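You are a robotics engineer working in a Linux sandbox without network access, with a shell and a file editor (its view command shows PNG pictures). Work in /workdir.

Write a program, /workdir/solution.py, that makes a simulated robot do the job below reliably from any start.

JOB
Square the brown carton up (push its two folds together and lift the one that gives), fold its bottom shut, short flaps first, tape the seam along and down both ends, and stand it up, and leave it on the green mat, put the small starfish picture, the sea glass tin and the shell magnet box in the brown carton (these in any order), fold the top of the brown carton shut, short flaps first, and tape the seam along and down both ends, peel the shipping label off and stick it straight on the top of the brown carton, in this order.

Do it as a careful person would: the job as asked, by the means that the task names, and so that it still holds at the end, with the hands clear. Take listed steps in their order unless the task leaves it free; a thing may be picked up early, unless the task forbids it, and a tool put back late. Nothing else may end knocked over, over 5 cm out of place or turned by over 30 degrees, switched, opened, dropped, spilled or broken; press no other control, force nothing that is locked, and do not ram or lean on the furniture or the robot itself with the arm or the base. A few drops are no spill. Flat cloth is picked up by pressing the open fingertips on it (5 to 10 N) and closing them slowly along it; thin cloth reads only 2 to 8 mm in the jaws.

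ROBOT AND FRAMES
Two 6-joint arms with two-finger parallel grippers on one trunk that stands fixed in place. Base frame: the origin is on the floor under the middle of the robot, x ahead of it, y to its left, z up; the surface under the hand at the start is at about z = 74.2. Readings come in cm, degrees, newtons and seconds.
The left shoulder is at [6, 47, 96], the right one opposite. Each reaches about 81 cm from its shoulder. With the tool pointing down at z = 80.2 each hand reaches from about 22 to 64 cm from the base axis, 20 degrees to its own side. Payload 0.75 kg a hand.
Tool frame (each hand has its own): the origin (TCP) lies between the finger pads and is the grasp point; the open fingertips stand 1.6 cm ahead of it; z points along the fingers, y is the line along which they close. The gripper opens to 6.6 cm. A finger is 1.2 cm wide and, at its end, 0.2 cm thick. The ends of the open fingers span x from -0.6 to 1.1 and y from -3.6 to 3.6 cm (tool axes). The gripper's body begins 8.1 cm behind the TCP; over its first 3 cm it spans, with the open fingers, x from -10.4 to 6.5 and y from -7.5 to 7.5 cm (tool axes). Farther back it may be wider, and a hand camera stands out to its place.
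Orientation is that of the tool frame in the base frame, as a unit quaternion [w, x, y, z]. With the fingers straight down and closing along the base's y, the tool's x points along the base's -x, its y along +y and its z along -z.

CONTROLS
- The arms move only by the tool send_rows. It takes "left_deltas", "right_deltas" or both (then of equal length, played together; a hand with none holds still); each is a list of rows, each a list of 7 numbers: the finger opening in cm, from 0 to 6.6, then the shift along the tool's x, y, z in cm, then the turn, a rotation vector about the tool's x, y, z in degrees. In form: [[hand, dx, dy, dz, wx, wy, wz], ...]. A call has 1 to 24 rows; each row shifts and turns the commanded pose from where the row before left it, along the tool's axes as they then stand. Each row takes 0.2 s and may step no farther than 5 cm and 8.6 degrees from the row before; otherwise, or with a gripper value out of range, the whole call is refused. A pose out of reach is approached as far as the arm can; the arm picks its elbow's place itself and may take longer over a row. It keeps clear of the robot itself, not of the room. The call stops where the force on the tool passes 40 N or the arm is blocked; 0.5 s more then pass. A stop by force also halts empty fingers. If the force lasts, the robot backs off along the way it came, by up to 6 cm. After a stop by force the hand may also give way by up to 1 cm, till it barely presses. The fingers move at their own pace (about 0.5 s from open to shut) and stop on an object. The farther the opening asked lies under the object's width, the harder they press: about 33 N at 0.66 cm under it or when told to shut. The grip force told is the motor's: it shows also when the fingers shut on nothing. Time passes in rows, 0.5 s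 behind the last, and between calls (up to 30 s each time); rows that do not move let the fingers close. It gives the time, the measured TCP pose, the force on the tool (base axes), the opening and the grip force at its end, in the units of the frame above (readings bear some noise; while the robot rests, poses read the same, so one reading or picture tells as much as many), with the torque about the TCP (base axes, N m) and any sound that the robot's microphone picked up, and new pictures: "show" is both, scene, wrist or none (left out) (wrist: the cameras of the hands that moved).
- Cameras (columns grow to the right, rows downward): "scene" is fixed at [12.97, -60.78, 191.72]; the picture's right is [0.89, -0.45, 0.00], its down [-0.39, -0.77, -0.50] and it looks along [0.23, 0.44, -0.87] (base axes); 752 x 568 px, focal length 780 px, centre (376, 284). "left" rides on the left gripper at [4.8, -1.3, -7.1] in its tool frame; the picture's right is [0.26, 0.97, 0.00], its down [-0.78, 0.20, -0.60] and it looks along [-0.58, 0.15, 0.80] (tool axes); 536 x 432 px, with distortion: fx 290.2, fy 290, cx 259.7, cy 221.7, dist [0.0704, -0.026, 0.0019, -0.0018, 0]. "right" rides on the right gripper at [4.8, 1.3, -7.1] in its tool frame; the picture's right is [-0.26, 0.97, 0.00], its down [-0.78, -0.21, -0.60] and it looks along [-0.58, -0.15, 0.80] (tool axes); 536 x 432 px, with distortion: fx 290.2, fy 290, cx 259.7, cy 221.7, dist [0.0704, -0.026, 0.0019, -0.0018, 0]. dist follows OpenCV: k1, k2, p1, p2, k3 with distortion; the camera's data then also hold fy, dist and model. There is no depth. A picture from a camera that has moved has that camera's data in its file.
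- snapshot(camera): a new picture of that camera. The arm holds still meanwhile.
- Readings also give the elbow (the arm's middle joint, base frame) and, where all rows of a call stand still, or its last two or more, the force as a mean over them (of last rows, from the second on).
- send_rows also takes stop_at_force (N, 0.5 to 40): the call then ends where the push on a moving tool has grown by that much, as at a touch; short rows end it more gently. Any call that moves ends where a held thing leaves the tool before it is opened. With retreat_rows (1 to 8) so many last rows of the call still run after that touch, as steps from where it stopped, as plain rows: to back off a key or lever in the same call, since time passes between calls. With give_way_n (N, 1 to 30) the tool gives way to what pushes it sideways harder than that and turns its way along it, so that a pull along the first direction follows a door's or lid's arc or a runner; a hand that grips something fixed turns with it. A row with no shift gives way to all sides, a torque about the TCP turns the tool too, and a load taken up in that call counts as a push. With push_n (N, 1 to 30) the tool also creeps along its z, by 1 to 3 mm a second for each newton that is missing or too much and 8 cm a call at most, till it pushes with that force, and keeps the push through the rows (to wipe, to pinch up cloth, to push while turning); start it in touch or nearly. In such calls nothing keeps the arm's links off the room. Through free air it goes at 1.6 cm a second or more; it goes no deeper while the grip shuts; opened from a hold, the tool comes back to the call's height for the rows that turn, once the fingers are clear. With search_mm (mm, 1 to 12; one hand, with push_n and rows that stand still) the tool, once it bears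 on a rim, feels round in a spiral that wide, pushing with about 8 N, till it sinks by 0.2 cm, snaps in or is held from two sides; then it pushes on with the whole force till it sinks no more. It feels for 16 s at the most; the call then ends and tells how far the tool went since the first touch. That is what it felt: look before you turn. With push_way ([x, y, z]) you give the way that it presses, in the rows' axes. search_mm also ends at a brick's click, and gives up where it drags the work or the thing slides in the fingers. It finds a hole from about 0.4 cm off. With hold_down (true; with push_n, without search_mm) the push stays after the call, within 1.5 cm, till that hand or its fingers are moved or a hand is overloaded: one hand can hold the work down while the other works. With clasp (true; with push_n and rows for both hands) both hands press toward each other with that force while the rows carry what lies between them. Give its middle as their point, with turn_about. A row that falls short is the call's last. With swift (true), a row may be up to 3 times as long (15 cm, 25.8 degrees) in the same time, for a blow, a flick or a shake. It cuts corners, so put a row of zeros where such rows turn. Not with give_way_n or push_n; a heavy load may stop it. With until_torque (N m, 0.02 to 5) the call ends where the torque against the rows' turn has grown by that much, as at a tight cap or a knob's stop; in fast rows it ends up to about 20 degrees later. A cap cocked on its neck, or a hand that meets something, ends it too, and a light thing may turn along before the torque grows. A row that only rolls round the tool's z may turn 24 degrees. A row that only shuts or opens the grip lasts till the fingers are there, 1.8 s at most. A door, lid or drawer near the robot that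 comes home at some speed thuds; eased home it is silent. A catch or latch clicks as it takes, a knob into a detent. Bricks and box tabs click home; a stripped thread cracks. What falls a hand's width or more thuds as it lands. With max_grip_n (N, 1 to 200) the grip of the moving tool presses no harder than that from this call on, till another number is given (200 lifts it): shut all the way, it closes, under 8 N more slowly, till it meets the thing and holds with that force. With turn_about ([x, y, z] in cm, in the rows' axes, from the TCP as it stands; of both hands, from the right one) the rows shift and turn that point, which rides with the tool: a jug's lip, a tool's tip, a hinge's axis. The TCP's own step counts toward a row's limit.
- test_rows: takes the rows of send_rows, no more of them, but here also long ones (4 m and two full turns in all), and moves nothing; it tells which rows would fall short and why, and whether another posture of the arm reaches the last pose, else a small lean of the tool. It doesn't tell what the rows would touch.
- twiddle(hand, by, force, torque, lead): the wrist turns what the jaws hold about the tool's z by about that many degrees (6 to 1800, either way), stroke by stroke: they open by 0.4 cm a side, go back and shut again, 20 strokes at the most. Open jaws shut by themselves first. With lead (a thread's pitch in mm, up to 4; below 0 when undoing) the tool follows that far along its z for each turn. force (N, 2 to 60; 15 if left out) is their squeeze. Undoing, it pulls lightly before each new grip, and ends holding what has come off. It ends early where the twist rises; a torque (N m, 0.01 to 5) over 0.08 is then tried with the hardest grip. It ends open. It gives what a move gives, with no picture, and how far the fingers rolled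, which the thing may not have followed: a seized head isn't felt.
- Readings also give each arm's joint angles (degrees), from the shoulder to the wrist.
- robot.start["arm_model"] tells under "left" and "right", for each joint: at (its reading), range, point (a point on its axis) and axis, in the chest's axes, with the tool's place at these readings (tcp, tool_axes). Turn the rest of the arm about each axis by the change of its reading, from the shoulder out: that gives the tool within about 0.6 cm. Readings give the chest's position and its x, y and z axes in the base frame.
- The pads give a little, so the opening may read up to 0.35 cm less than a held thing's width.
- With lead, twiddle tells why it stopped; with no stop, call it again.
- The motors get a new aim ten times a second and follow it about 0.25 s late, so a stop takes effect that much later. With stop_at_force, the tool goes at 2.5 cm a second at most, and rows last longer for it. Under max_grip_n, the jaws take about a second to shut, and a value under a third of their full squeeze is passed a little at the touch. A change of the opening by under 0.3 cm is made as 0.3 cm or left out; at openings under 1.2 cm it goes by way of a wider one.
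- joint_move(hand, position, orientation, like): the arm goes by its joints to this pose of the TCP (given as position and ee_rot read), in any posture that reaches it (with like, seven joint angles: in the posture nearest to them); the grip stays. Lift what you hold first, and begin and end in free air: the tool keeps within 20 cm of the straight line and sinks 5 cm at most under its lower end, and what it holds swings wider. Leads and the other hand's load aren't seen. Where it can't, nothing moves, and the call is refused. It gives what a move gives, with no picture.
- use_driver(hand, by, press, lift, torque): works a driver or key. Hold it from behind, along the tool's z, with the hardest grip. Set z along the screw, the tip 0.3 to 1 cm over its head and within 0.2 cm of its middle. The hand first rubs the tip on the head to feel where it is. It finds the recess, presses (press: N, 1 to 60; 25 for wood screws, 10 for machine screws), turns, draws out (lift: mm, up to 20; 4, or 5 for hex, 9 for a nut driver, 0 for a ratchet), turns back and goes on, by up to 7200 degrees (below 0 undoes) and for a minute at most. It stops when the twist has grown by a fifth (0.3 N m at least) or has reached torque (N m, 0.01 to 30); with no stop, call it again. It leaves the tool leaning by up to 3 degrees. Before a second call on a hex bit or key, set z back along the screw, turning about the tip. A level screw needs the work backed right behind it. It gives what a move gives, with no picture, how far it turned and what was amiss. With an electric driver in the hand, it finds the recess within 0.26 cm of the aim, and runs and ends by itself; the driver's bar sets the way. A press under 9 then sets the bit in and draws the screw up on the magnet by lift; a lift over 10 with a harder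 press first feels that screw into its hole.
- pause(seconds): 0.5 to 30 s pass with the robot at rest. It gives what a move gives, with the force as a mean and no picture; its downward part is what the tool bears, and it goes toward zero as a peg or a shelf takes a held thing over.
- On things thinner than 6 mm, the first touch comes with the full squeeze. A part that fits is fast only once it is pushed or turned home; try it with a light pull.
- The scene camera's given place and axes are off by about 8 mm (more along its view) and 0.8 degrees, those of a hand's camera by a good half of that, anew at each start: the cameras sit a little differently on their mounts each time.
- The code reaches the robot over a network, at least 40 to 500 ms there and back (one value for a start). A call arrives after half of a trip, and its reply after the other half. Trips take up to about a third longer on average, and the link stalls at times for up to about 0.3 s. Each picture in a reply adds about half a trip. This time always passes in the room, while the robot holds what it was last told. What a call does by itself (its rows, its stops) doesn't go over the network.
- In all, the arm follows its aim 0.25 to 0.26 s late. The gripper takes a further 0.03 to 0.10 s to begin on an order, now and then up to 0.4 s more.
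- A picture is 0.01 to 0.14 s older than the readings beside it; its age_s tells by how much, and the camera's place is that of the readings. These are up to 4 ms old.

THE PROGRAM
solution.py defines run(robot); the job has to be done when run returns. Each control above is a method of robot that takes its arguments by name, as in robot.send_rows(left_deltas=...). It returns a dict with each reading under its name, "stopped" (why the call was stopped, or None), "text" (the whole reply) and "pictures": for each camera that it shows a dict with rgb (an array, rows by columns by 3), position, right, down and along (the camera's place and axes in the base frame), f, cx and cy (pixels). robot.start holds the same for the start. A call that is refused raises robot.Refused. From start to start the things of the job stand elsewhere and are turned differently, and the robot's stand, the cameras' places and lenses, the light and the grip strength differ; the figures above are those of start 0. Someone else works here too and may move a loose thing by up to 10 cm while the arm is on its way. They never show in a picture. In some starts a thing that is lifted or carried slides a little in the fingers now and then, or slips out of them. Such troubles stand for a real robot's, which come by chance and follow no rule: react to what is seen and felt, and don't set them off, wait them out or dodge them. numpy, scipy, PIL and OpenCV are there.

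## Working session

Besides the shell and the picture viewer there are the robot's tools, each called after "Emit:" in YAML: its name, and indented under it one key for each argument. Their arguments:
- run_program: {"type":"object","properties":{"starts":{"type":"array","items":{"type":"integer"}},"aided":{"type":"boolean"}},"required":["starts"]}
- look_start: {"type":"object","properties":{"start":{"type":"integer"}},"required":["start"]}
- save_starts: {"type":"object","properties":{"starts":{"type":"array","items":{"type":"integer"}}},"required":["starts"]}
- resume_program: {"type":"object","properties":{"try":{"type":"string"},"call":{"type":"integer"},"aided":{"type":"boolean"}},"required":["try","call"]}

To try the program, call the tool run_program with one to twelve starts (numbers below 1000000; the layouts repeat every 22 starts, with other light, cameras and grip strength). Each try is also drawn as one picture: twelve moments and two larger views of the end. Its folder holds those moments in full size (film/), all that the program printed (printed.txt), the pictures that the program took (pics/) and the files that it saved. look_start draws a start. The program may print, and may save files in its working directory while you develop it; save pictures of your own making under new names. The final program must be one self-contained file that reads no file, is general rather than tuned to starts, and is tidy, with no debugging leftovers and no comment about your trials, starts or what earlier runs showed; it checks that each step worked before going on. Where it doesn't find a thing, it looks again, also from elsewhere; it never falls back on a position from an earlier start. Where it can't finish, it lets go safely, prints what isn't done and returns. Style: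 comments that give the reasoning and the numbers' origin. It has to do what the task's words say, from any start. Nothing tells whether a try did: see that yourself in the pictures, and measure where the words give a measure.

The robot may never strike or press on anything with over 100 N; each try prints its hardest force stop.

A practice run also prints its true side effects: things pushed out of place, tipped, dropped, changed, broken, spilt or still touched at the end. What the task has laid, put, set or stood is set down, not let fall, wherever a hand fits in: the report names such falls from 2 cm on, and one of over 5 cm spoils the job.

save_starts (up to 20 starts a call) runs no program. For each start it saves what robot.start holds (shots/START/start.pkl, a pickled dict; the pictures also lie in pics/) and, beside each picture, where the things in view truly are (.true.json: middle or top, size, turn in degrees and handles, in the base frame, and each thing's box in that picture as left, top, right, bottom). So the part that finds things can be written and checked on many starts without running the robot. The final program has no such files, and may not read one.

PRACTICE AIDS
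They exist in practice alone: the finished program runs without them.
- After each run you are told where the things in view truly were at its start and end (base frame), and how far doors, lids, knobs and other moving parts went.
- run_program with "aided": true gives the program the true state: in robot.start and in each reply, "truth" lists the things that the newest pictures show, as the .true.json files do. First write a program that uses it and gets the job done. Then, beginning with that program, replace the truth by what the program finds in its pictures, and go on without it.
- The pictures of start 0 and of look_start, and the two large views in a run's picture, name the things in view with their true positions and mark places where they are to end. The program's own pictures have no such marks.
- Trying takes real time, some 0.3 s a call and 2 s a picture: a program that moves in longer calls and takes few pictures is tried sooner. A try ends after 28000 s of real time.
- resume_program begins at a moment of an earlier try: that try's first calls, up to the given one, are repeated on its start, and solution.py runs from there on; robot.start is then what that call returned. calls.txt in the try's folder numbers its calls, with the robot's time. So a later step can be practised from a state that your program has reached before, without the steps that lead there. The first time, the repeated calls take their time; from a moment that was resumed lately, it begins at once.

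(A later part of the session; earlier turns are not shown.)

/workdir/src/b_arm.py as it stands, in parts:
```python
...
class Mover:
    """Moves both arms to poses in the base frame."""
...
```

View /workdir/tmp/m.png

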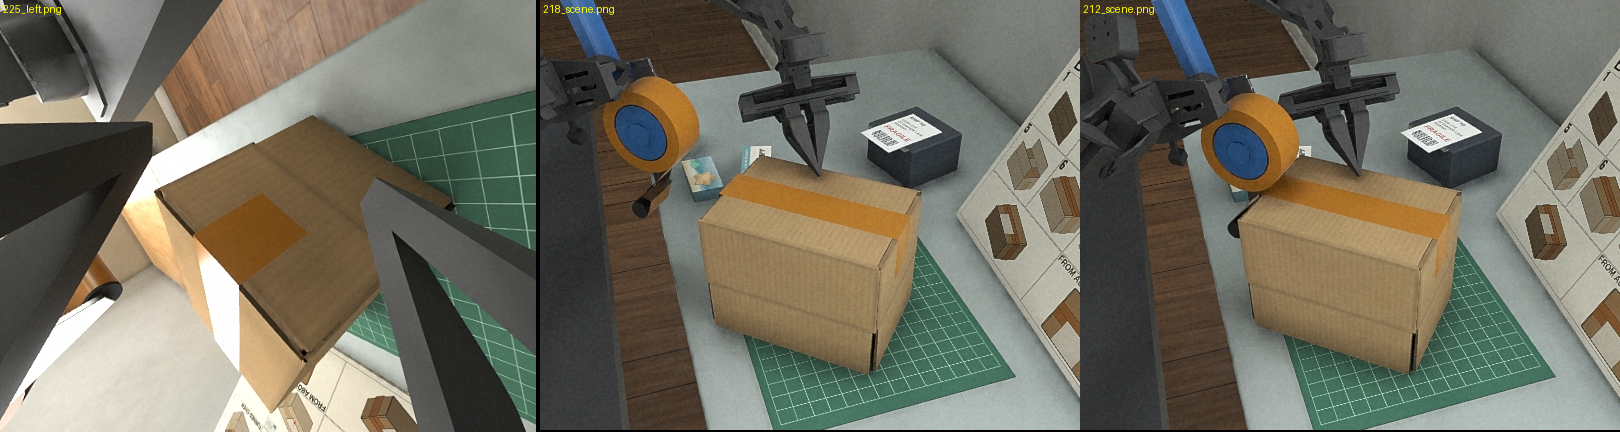

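```bash
cd /workdir
python3 - <<'EOF'
import json,glob
for s in range(20):
    d={}
    for f in glob.glob('shots/%d/pics/*.true.json'%s):
        for t in json.load(open(f))['things']: d[t['name']]=t
    o=''
    for k,n in (('brown carton','C'),('green mat','M'),('small starfish picture','S'),('sea glass tin','T'),('shell magnet box','B'),('shipping label','L'),('label feeder','F'),('blue tape gun','G'),('carton leaflet','P')):
        t=d.get(k)
        if t:
            c=t.get('centre') or t.get('top'); o+=' %s(%.0f,%.0f,%.0f)'%(n,c[0],c[1],t['yaw'])
    print(s,o)
print(d.keys())
EOF
```

```text
0  C(42,-7,-109) M(43,-2,-90) S(31,25,-174) T(45,34,-127) B(36,42,-58) L(63,26,-67)
1  C(47,-4,-98) M(43,-2,-90) S(38,25,41) T(33,38,125) B(48,40,144) L(65,28,-97)
2  C(44,7,-109) M(43,-2,-90) S(28,34,99) T(62,44,47) B(42,32,-44) L(59,29,-95)
3  M(43,-2,-90) S(28,28,35) T(40,40,-37) B(47,27,166) L(67,26,-105) F(70,25,-105)
4  M(43,-2,-90) S(35,29,162) B(38,40,-152) L(52,29,-79)
5  C(43,-4,-95) M(43,-2,-90) S(41,29,2) T(28,44,-18) B(45,39,-61) L(58,28,-101) F(61,28,-101)
6  C(38,-3,-108) M(43,-2,-90) S(34,31,-16) T(32,42,108) B(53,42,-60) L(60,28,-117) F(62,27,-117)
7  C(48,-4,-98) M(48,-6,-90) S(34,25,-88) T(33,37,51) B(44,25,-105) L(67,18,-74) F(70,19,-74)
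8  M(43,-2,-90) S(39,36,94) T(28,28,57) B(54,34,95) L(66,25,-74)
9  C(39,5,-100) M(38,-2,-90) S(24,28,3) T(33,40,101) B(53,42,115) L(48,29,-91) F(51,29,-91)
10  C(47,-1,-96) M(48,-6,-90) S(47,26,-17) T(65,40,73) B(38,36,125) L(60,26,-97) F(63,26,-97)
11  C(46,-2,-84) M(48,-6,-90) S(49,43,-138) T(40,27,-147) B(51,28,-33) L(63,26,-68)
12  C(49,-4,-92) M(48,-6,-90) S(51,25,-150) T(34,22,-131) B(49,42,-93) L(66,23,-88)
13  C(38,3,-83) M(38,-2,-90) S(37,29,48) T(24,47,160) B(38,43,3) L(54,31,-97) F(57,30,-97)
14  C(40,-3,-93) M(43,-2,-90) S(26,41,90) T(30,30,-157) B(59,40,-13) L(58,28,-95)
15  C(44,-5,-108) M(48,-6,-90) S(45,23,-11) T(34,25,-68) B(44,32,165) L(58,26,-56) F(60,27,-56)
16  C(46,-0,-100) M(48,-6,-90) S(46,24,-167) T(30,37,-88) B(45,35,-84) L(58,26,-86) F(61,26,-86)
17  C(46,-0,-97) M(48,-6,-90) S(65,37,-107) T(32,31,-121) B(50,37,76) L(69,21,-96)
18  C(48,4,-104) M(43,-2,-90) S(40,33,-62) T(40,45,135) B(28,31,142) L(56,29,-113)
19  C(46,6,-113) M(43,-2,-90) S(43,29,-148) T(35,42,145) B(30,26,100) L(58,31,-81) F(61,31,-81)
dict_keys(['brown carton', 'green mat', 'small starfish picture', 'brown carton inside', 'sea glass tin', 'shell magnet box', 'shipping label', 'label feeder', 'brown carton left bottom flap', 'brown carton back bottom flap', 'brown carton right bottom flap', 'brown carton front bottom flap', 'brown carton left wall', 'brown carton back wall', 'brown carton right wall', 'brown carton back top flap'])
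```

```bash
cd /workdir && ls -la . src dev && wc -l src/* dev/*.py
```

```text
.:
total 76
drwxr-xr-x 10 agent agent  4096 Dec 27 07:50 .
drwxr-xr-x 22 root  root   4096 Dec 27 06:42 ..
drwxr-xr-x  2 agent agent  4096 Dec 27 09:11 __pycache__
drwxr-xr-x  2 agent agent  4096 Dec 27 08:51 dev
drwxr-xr-x  2 agent agent  4096 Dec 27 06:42 pics
drwxr-xr-x 41 agent agent  4096 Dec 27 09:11 runs
drwxr-xr-x 22 agent agent  4096 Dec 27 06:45 shots
-rw-r--r--  1 agent agent 26645 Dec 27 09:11 solution.py
drwxr-xr-x  2 agent agent  4096 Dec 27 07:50 src
drwxr-xr-x  3 agent agent  4096 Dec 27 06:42 start0
drwxr-xr-x  2 agent agent  4096 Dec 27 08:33 tmp

dev:
total 116
drwxr-xr-x  2 agent agent  4096 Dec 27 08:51 .
drwxr-xr-x 10 agent agent  4096 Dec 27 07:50 ..
-rw-r--r--  1 agent agent  2397 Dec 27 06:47 base0.py
-rw-r--r--  1 agent agent  1054 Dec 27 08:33 dry.py
-rw-r--r--  1 agent agent  1161 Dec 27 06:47 e1.py
-rw-r--r--  1 agent agent  1112 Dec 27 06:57 e2.py
-rw-r--r--  1 agent agent   715 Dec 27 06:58 e3.py
-rw-r--r--  1 agent agent  1057 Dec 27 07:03 e4.py
-rw-r--r--  1 agent agent  1070 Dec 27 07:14 e5.py
-rw-r--r--  1 agent agent   901 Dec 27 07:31 e6.py
-rw-r--r--  1 agent agent  1297 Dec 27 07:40 e7.py
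-rw-r--r--  1 agent agent   975 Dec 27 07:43 e8.py
-rw-r--r--  1 agent agent  3710 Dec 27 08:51 harness.py
-rw-r--r--  1 agent agent   816 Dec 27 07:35 ikgun.py
-rw-r--r--  1 agent agent  1336 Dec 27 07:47 jfit.py
-rw-r--r--  1 agent agent   908 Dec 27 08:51 kfit.py
-rwxr-xr-x  1 agent agent   227 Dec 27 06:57 lg.sh
-rw-r--r--  1 agent agent 13551 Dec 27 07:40 lib.py
-rwxr-xr-x  1 agent agent   135 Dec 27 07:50 mk.sh
-rw-r--r--  1 agent agent   671 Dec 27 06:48 mont.py
-rw-r--r--  1 agent agent  4803 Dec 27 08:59 x0.py
-rw-r--r--  1 agent agent    95 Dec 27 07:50 x1.py
-rw-r--r--  1 agent agent  1026 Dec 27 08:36 x2.py
-rw-r--r--  1 agent agent   799 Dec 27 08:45 x3.py
-rw-r--r--  1 agent agent   842 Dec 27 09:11 x4.py

src:
total 28
drwxr-xr-x  2 agent agent  4096 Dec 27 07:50 .
drwxr-xr-x 10 agent agent  4096 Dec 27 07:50 ..
-rw-r--r--  1 agent agent  2251 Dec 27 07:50 a_geom.py
-rw-r--r--  1 agent agent 15039 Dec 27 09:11 b_arm.py
   93 src/a_geom.py
  293 src/b_arm.py
   49 dev/base0.py
   22 dev/dry.py
   15 dev/e1.py
   19 dev/e2.py
   13 dev/e3.py
   21 dev/e4.py
   21 dev/e5.py
   17 dev/e6.py
   26 dev/e7.py
   19 dev/e8.py
   65 dev/harness.py
   18 dev/ikgun.py
   19 dev/jfit.py
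   18 dev/kfit.py
  259 dev/lib.py
   15 dev/mont.py
   74 dev/x0.py
    4 dev/x1.py
   16 dev/x2.py
   16 dev/x3.py
   18 dev/x4.py
 1130 total
```

```bash
cd /workdir && cat src/a_geom.py src/b_arm.py
```

```text
import numpy as np
import cv2
from scipy.optimize import least_squares
from scipy.spatial.transform import Rotation

# ----------------------------------------------------------------------------
# Geometry.  Lengths are in cm, angles in degrees, poses are 4 x 4 matrices.
# ----------------------------------------------------------------------------
X, Y, Z = np.eye(3)
inv = np.linalg.inv
norm = np.linalg.norm


class Trouble(Exception):
    """A step did not work."""


def vec(*a):
    return np.array(a, float)


def unit(v):
    return np.asarray(v, float) / norm(v)


def cos(deg):
    return np.cos(np.radians(deg))


def sin(deg):
    return np.sin(np.radians(deg))


def wrap(deg, period=360):
    return (deg + period / 2) % period - period / 2


def heading(v):
    return np.degrees(np.arctan2(v[1], v[0]))


def rot(axis, deg):
    return rot_exp(unit(axis) * deg)


def rot_exp(w):
    return cv2.Rodrigues(np.radians(np.asarray(w, float)))[0]


def rot_log(R):
    return np.degrees(Rotation.from_matrix(R).as_rotvec())


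def axes(z, x=None, y=None):
    """The rotation with this z axis and with x (or y) as near to the given one as can be."""
    z = unit(z)
    x = unit(np.cross(y, z)) if x is None else unit(x - z * (x @ z))
    return np.column_stack([x, np.cross(z, x), z])


def pose(p=(0, 0, 0), R=np.eye(3)):
    M = np.eye(4)
    M[:3, :3], M[:3, 3] = R, p
    return M


def place(M, p):
    return np.asarray(p, float) @ M[:3, :3].T + M[:3, 3]


def shifted(M, d):
    return pose(M[:3, 3] + d, M[:3, :3])


def blend(A, B, t):
    return pose(A[:3, 3] * (1 - t) + B[:3, 3] * t, A[:3, :3] @ rot_exp(rot_log(A[:3, :3].T @ B[:3, :3]) * t))


def steps_between(A, B, step, turn):
    far, angle = norm(A[:3, 3] - B[:3, 3]), norm(rot_log(A[:3, :3].T @ B[:3, :3]))
    return int(max(1, np.ceil(far / step), np.ceil(angle / turn)))


def densify(paths, step, turn):
    """Fill in poses along paths of equal length, which stay in time with each other."""
    out = [[] for _ in paths]
    for i in range(len(paths[0]) - 1):
        n = max(steps_between(p[i], p[i + 1], step, turn) for p in paths)
        for o, p in zip(out, paths):
            o += [blend(p[i], p[i + 1], k / n) for k in range(1, n + 1)]
    return out


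# ----------------------------------------------------------------------------
# The arms: kinematics, collision model and a planner for moves in free air.
# Link lengths and ranges are those of robot.start["arm_model"].
# ----------------------------------------------------------------------------
TABLE = 74.0
LINKS = (((0, 0, 0), Z), ((0, 0, 0), Y), ((6, 0, 30), Y), ((0, 0, 20), Z), ((0, 0, 10), Y), ((0, 0, 10.5), Z))
LOW, HIGH = vec(-175, -104, 2, -175, -105, -175), vec(175, 70, 178, 175, 126, 175)
SWEEP = vec(1, 1, 0.8, 0.35, 0.4, 0.25)  # about the cm that the hand sweeps for a degree of each joint
GIVE = vec(0.33, 0.2, 0.22, 0.6, 0.3, 2.5)  # degrees that each joint yields to a N m (lag against torque read)
TIP = vec(0.25, 0, 1.6)  # middle of the fingertips, tool frame
PLINTH = (pose((-10, 0, 70)), vec(26, 70, 14))  # the robot's own platform


def tip_at(p, R):
    return pose(p - R @ TIP, R)


class Arm:
    def __init__(self, name):
        self.name = name
        self.side = 1 if name == "left" else -1
        self.shoulder = vec(6, 47 * self.side, 96)
        self.signs = vec(-1, 1, 1, -1, 1, -1) if name == "left" else np.ones(6)
        self.q = self.q_read = self.read = self.sent = self.force = None
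        self.width = self.grip = 6.6
        self.lean, self.trim = np.zeros(6), np.zeros(6)  # see command()
        self.push, self.point = np.zeros(3), TIP  # force to exert (base axes), and where (tool frame)
        self.weight, self.balance = 0.0, np.zeros(3)  # what the hand bears, and where (tool frame)
        self.load = np.zeros((0, 4))  # what the hand holds, as balls in the tool frame

    def take_reading(self, reply):
        w, x, y, z = reply[self.name + "_ee_rot"]
        self.read = pose(reply[self.name + "_position"], Rotation.from_quat([x, y, z, w]).as_matrix())
        self.q_read = np.delete(np.array(reply[self.name + "_joint angles"], float), 2)  # the third never turns
        self.force = np.array(reply[self.name + "_wrist_force"], float)
        self.width = reply[self.name + "_gripper_width"]

    @property
    def aim(self):
        return self.fk(self.q)

    def frames(self, Q):
        """Origins and axes of the six joints and of the tool, for each row of joint angles."""
        A = np.radians(np.atleast_2d(Q) * self.signs)
        p, R, out = np.tile(self.shoulder, (len(A), 1)), np.tile(np.eye(3), (len(A), 1, 1)), []
        for k, (offset, axis) in enumerate(LINKS):
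            p = p + R @ vec(*offset)
            R = R @ Rotation.from_rotvec(A[:, k:k + 1] * axis).as_matrix()
            out.append((p, R))
        return out + [(p + 9.5 * R[:, :, 2], R)]

    def fk(self, q):
        p, R = self.frames(q)[-1]
        return pose(p[0], R[0])

    def ik(self, M):
        """Both elbow-up solutions (wrist flipped or not), and the reach that is left over."""
        w = M[:3, 3] - 20 * M[:3, 2] - self.shoulder
        upper, fore, kink = np.hypot(6, 30), 30.0, heading((30, 6))
        d = np.clip(norm(w), 5, upper + fore - 1e-3)
        waist = heading(w)
        bend = np.degrees(np.arccos((d * d - upper ** 2 - fore ** 2) / (2 * upper * fore)))
        lift = np.degrees(np.arccos((d * d + upper ** 2 - fore ** 2) / (2 * upper * d)))
        shoulder, elbow = heading((w[2], norm(w[:2]))) - lift - kink, bend + kink
        W = (rot(Z, waist) @ rot(Y, shoulder + elbow)).T @ M[:3, :3]
        a, b, c = heading(W[:2, 2]), np.degrees(np.arccos(np.clip(W[2, 2], -1, 1))), heading((-W[2, 0], W[2, 1]))
        wrists = ((a, b, c), (wrap(a + 180), -b, wrap(c + 180)))
        return [vec(waist, shoulder, elbow, *t) * self.signs for t in wrists], upper + fore - norm(w)

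    def follow(self, q, path):
        """Joint angles along the path, from q on, and their least margin to a limit in degrees."""
        Q, margin = [], np.inf
        for M in path:
            options, spare = self.ik(M)
            q = min((q + wrap(s - q) for s in options), key=lambda s: np.abs(s - q).sum())
            margin = min(margin, (q - LOW).min(), (HIGH - q).min(), 5 * spare)
            Q.append(q)
        return np.array(Q), margin

    def posture(self, path):
        """The wrist posture in which to begin a path so that all of it is in range, and its margin."""
        dense = [path[0]] + densify([path], 3, 6)[0]
        options = [(q, self.follow(q, dense)[1]) for q in self.ik(path[0])[0]]
        return max(options, key=lambda o: 100 * min(o[1], 8) - np.abs((o[0] - self.q) * SWEEP).sum())

    def command(self, q):
        """The pose to send so that the joints come to rest at q.

        Each joint stays behind its command by its friction, on the side that it last moved to, and
        the shoulder also sags with the arm's weight.  The figures are a fit to the joint readings
        after free moves; uncorrected they come to 2 cm at full reach.  trim holds the remainder.
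        """
        self.lean = np.clip(self.lean + (q - self.q) / 0.2, -1, 1)
        self.q = q
        f = self.frames(q)
        out = [(f[k][0][0] - self.shoulder) @ f[0][1][0, :, 0] for k in (2, 4, 6)]
        weight = vec(0.091, 0.1, 0.042) @ out  # N m at the shoulder, from elbow, wrist and tool
        friction = vec(0.12, 0.52 + 0.055 * weight, 0.36, 0.18, 0.2, 0.2)
        sag = vec(0, 0.145 * weight - 0.45, 0.1, 0, 0, 0)
        at = f[6][0][0] + np.array([self.point, self.balance]) @ f[6][1][0].T
        forces = np.array([self.push, self.weight * Z])
        torque = [(R[0] @ axis) @ np.cross(at - p[0], forces).sum(0) / 100 for (p, R), (_, axis) in zip(f, LINKS)]
        return self.fk(q + self.lean * friction - sag + self.trim + GIVE * self.signs * torque)

    def balls(self, Q):
        """Centres and radii of balls that cover fingers, gripper, cameras, load and links."""
        w = self.grip / 2
        hand = [(x, s * (w + y), z, r) for s in (-1, 1)
                for x, y, z, r in ((0.25, 0.2, 1, 0.7), (0, 0.7, -1.5, 1.2), (0, 1.3, -5, 2))]
        hand += [(0, y, -10.3, 2.6) for y in (-5, 0, 5)]
        hand += [(-7.6, 0, -10.6, 3.2), (-4, 0, -12, 2.5), (4.8, 0, -8.8, 2.4), (0, 0, -14.5, 3.6), (0, 0, -20, 4)]
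        hand = np.vstack([hand, self.load])
        f = self.frames(Q)
        centres, radii = [f[6][0][:, None] + np.einsum("nij,kj->nki", f[6][1], hand[:, :3])], list(hand[:, 3])
        for a, b, shares, r in ((2, 4, (0, 0.2, 0.4, 0.6, 0.8), 4), (1, 2, (0.4, 0.7), 5)):
            centres.append(np.stack([f[a][0] * (1 - t) + f[b][0] * t for t in shares], 1))
            radii += [r] * len(shares)
        return np.concatenate(centres, 1), np.array(radii)

    def clearance(self, Q, boxes, other=None):
        """Free space round the arm for each row of joint angles; boxes are (pose, half sizes)."""
        P, r = self.balls(Q)
        free = (P[..., 2] - TABLE - r).min(1)
        for M, half in [PLINTH] + boxes:
            e = np.abs((P - M[:3, 3]) @ M[:3, :3]) - half
            free = np.minimum(free, (norm(np.maximum(e, 0), axis=-1) + np.minimum(e.max(-1), 0) - r).min(1))
        if other:
            C, s = other.balls(other.q_read)
            free = np.minimum(free, (norm(P[:, :, None] - C[0], axis=-1) - r[:, None] - s).min((1, 2)) - 1.5)
        return free


def joint_line(corners, step):
    out = [corners[0][None]]
    for a, b in zip(corners, corners[1:]):
        out.append(np.linspace(a, b, int(np.abs((b - a) * SWEEP).sum() / step) + 2)[1:])
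    return np.vstack(out)


def plan(start, goal, clearance, margin=3.0):
    """Corners of a short joint path that keeps the margin, except close to its two ends."""
    ends = clearance(np.array([start, goal]))

    def is_free(corners):
        Q = joint_line(corners, 3)
        allowed = [c - 0.3 + 0.12 * np.abs((Q - q) * SWEEP).sum(1) for c, q in zip(ends, (start, goal))]
        return (clearance(Q) >= np.minimum(margin, np.minimum(*allowed))).all()

    if is_free([start, goal]):
        return [start, goal]
    rng = np.random.default_rng(0)
    for spread in (6, 12, 24, 48):
        detours = []
        for k in range(300):
            shares = [rng.uniform(0.2, 0.8)] if k % 2 else [rng.uniform(0, 0.3), rng.uniform(0.7, 1)]
            aside = spread * (rng.normal(size=6) / np.sqrt(SWEEP) - vec(0, 1, 0, 0, 0, 0))  # upward, on average
            vias = [start + (goal - start) * t + aside + rng.normal(size=6) * spread / 2 for t in shares]
            detours.append([start] + [np.clip(q, LOW + 8, HIGH - 8) for q in vias] + [goal])
        for corners in sorted(detours, key=lambda c: norm(np.diff(c, axis=0) * SWEEP, axis=1).sum()):
            if is_free(corners):
                return corners
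    raise Trouble("no free way for the arm")


class Mover:
    """Moves both arms to poses in the base frame."""

    def __init__(self, robot):
        self.robot = robot
        self.left, self.right = self.arms = Arm("left"), Arm("right")
        self.take(robot.start)
        for arm in self.arms:
            arm.q = arm.q_read

    def take(self, reply):
        self.reply = reply
        for arm in self.arms:
            arm.take_reading(reply)

    def other(self, arm):
        return self.left if arm is self.right else self.right

    def obstacles(self):
        return []

    def anchor(self, arm):
        """Rows are relative, so the commanded pose has to be known: a joint move in place sets it."""
        arm.q, arm.trim = arm.q_read, np.zeros(6)
        arm.sent = arm.command(arm.q)
        x, y, z, w = Rotation.from_matrix(arm.sent[:3, :3]).as_quat().tolist()
        self.take(self.robot.joint_move(hand=arm.name, position=arm.sent[:3, 3].tolist(), orientation=[w, x, y, z],
                                        like=np.insert(arm.q, 2, 0).tolist()))

    def play(self, tracks, push=None, **options):
        """Play joint paths of equal length, {arm: rows of joint angles}; push ramps to {arm: force}."""
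        arms, done, count = list(tracks), 0, len(next(iter(tracks.values())))
        ramps = {arm: np.linspace(arm.push, force, count + 1)[1:] for arm, force in (push or {}).items()}
        while done < count:
            rows, index = {arm: [] for arm in arms}, []
            for k in range(done, count):
                if len(index) > 21:  # a call takes 24 rows, and a step may have to be split in three
                    break
                for arm, ramp in ramps.items():
                    arm.push = ramp[k]
                split = densify([[arm.sent, arm.command(tracks[arm][k])] for arm in arms], 4.9, 8.4)
                for arm, poses in zip(arms, split):
                    for M in poses:
                        D, arm.sent = inv(arm.sent) @ M, M
                        rows[arm].append([float(arm.grip), *D[:3, 3].tolist(), *rot_log(D[:3, :3]).tolist()])
                index += [k] * len(split[0])
            self.take(self.robot.send_rows(**{arm.name + "_deltas": rows[arm] for arm in arms}, **options))
            done, stopped = index[-1] + 1, self.reply["stopped"]
            if stopped:
                for arm in arms:
                    arm.q, arm.sent = arm.q_read, arm.read
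                if "held thing left" not in stopped:
                    raise Trouble("the arm was stopped: " + stopped)
                # That stop also comes when card slips out from between open fingers; the steps check their holds.
                done = int(np.argmin(sum(np.abs((tracks[arm][:done] - arm.q) * SWEEP).sum(1) for arm in arms))) + 1
                done = min(max(done, index[0] + 1), count - 1) if index[0] < count - 1 else count
            elif "out of reach" in self.reply["text"]:
                for arm in arms:
                    self.anchor(arm)
                raise Trouble("a pose was out of reach")

    def go(self, paths, step=2.0, turn=6.0, **options):
        """Straight moves through {arm: pose or list of poses}; step and turn are those of one row."""
        lists = [[arm.aim] + (p if isinstance(p, list) else [p]) for arm, p in paths.items()]
        tracks = {}
        for arm, path in zip(paths, densify(lists, step, turn)):
            tracks[arm], margin = arm.follow(arm.q, path)
            if margin < 0:
                raise Trouble("the path is out of the %s arm's range" % arm.name)
        self.play(tracks, **options)

    def nudge(self, arm, d, step=1.0):
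        self.go({arm: shifted(arm.aim, d)}, step)

    def settle(self, *arms, within=0.2):
        """In free air: take out what the readings show to be left of the lag."""
        for _ in range(3):
            off = [arm for arm in arms if norm(arm.read[:3, 3] - arm.aim[:3, 3]) > within]
            if not off:
                break
            for arm in off:
                miss = arm.q - arm.q_read
                arm.trim = np.clip(arm.trim + miss, -3, 3)
                arm.lean = np.clip(arm.lean + miss / 0.4, -1, 1)
            self.play({arm: [arm.q] * 2 for arm in off})

    def press(self, forces, rows=5, **options):
        self.play({arm: np.array([arm.q] * rows) for arm in forces}, forces, **options)

    def feel(self, arm, way, reach, force=3.0, step=0.4):
        """Step along a way till something pushes back; leaves the aim at the touch.  Returns how far it went."""
        first, least = arm.aim, np.inf
        for k in range(1, int(reach / step) + 1):
            self.go({arm: shifted(first, way * step * k)}, step / 2)
            against = -arm.force @ way  # the joints' friction is in this too, so only its growth counts
            lag = (place(arm.aim, arm.point) - place(arm.read, arm.point)) @ way
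            if against < least:
                least, free_lag = against, lag
            if against > least + force and lag > free_lag + 0.15:
                gone = step * k - (lag - free_lag)
                arm.q = arm.follow(arm.q, [shifted(first, way * gone)])[0][0]
                arm.push = arm.push + way * force
                return gone
        return None

    def set_grip(self, width, *arms, **options):
        for arm in arms:
            arm.grip = width
        self.play({arm: np.array([arm.q] * 3) for arm in arms}, **options)

    def travel(self, arm, goal, then=(), grip=None):
        """Go round all obstacles to joint angles, or to a pose in a posture that suits the poses to come."""
        if goal.ndim == 2:
            goal, margin = arm.posture([goal] + list(then))
            if margin < 0:
                raise Trouble("the path is out of the %s arm's range" % arm.name)
        arm.grip, boxes = arm.grip if grip is None else grip, self.obstacles()
        Q = joint_line(plan(arm.q, goal, lambda Q: arm.clearance(Q, boxes, self.other(arm))), 0.6)
        p, R = arm.frames(Q)[-1]
        keep = [0]
        for k in range(1, len(Q) - 1):
            last = keep[-1]
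            turned = np.trace(R[last].T @ R[k + 1]) < 1 + 2 * cos(7.3)
            if turned or norm(p[k + 1] - p[last]) > 3.5 or np.abs(Q[k + 1] - Q[last]).max() > 9:
                keep.append(k)
        arm.trim = arm.trim / 2
        self.play({arm: Q[keep[1:] + [len(Q) - 1]]})
```

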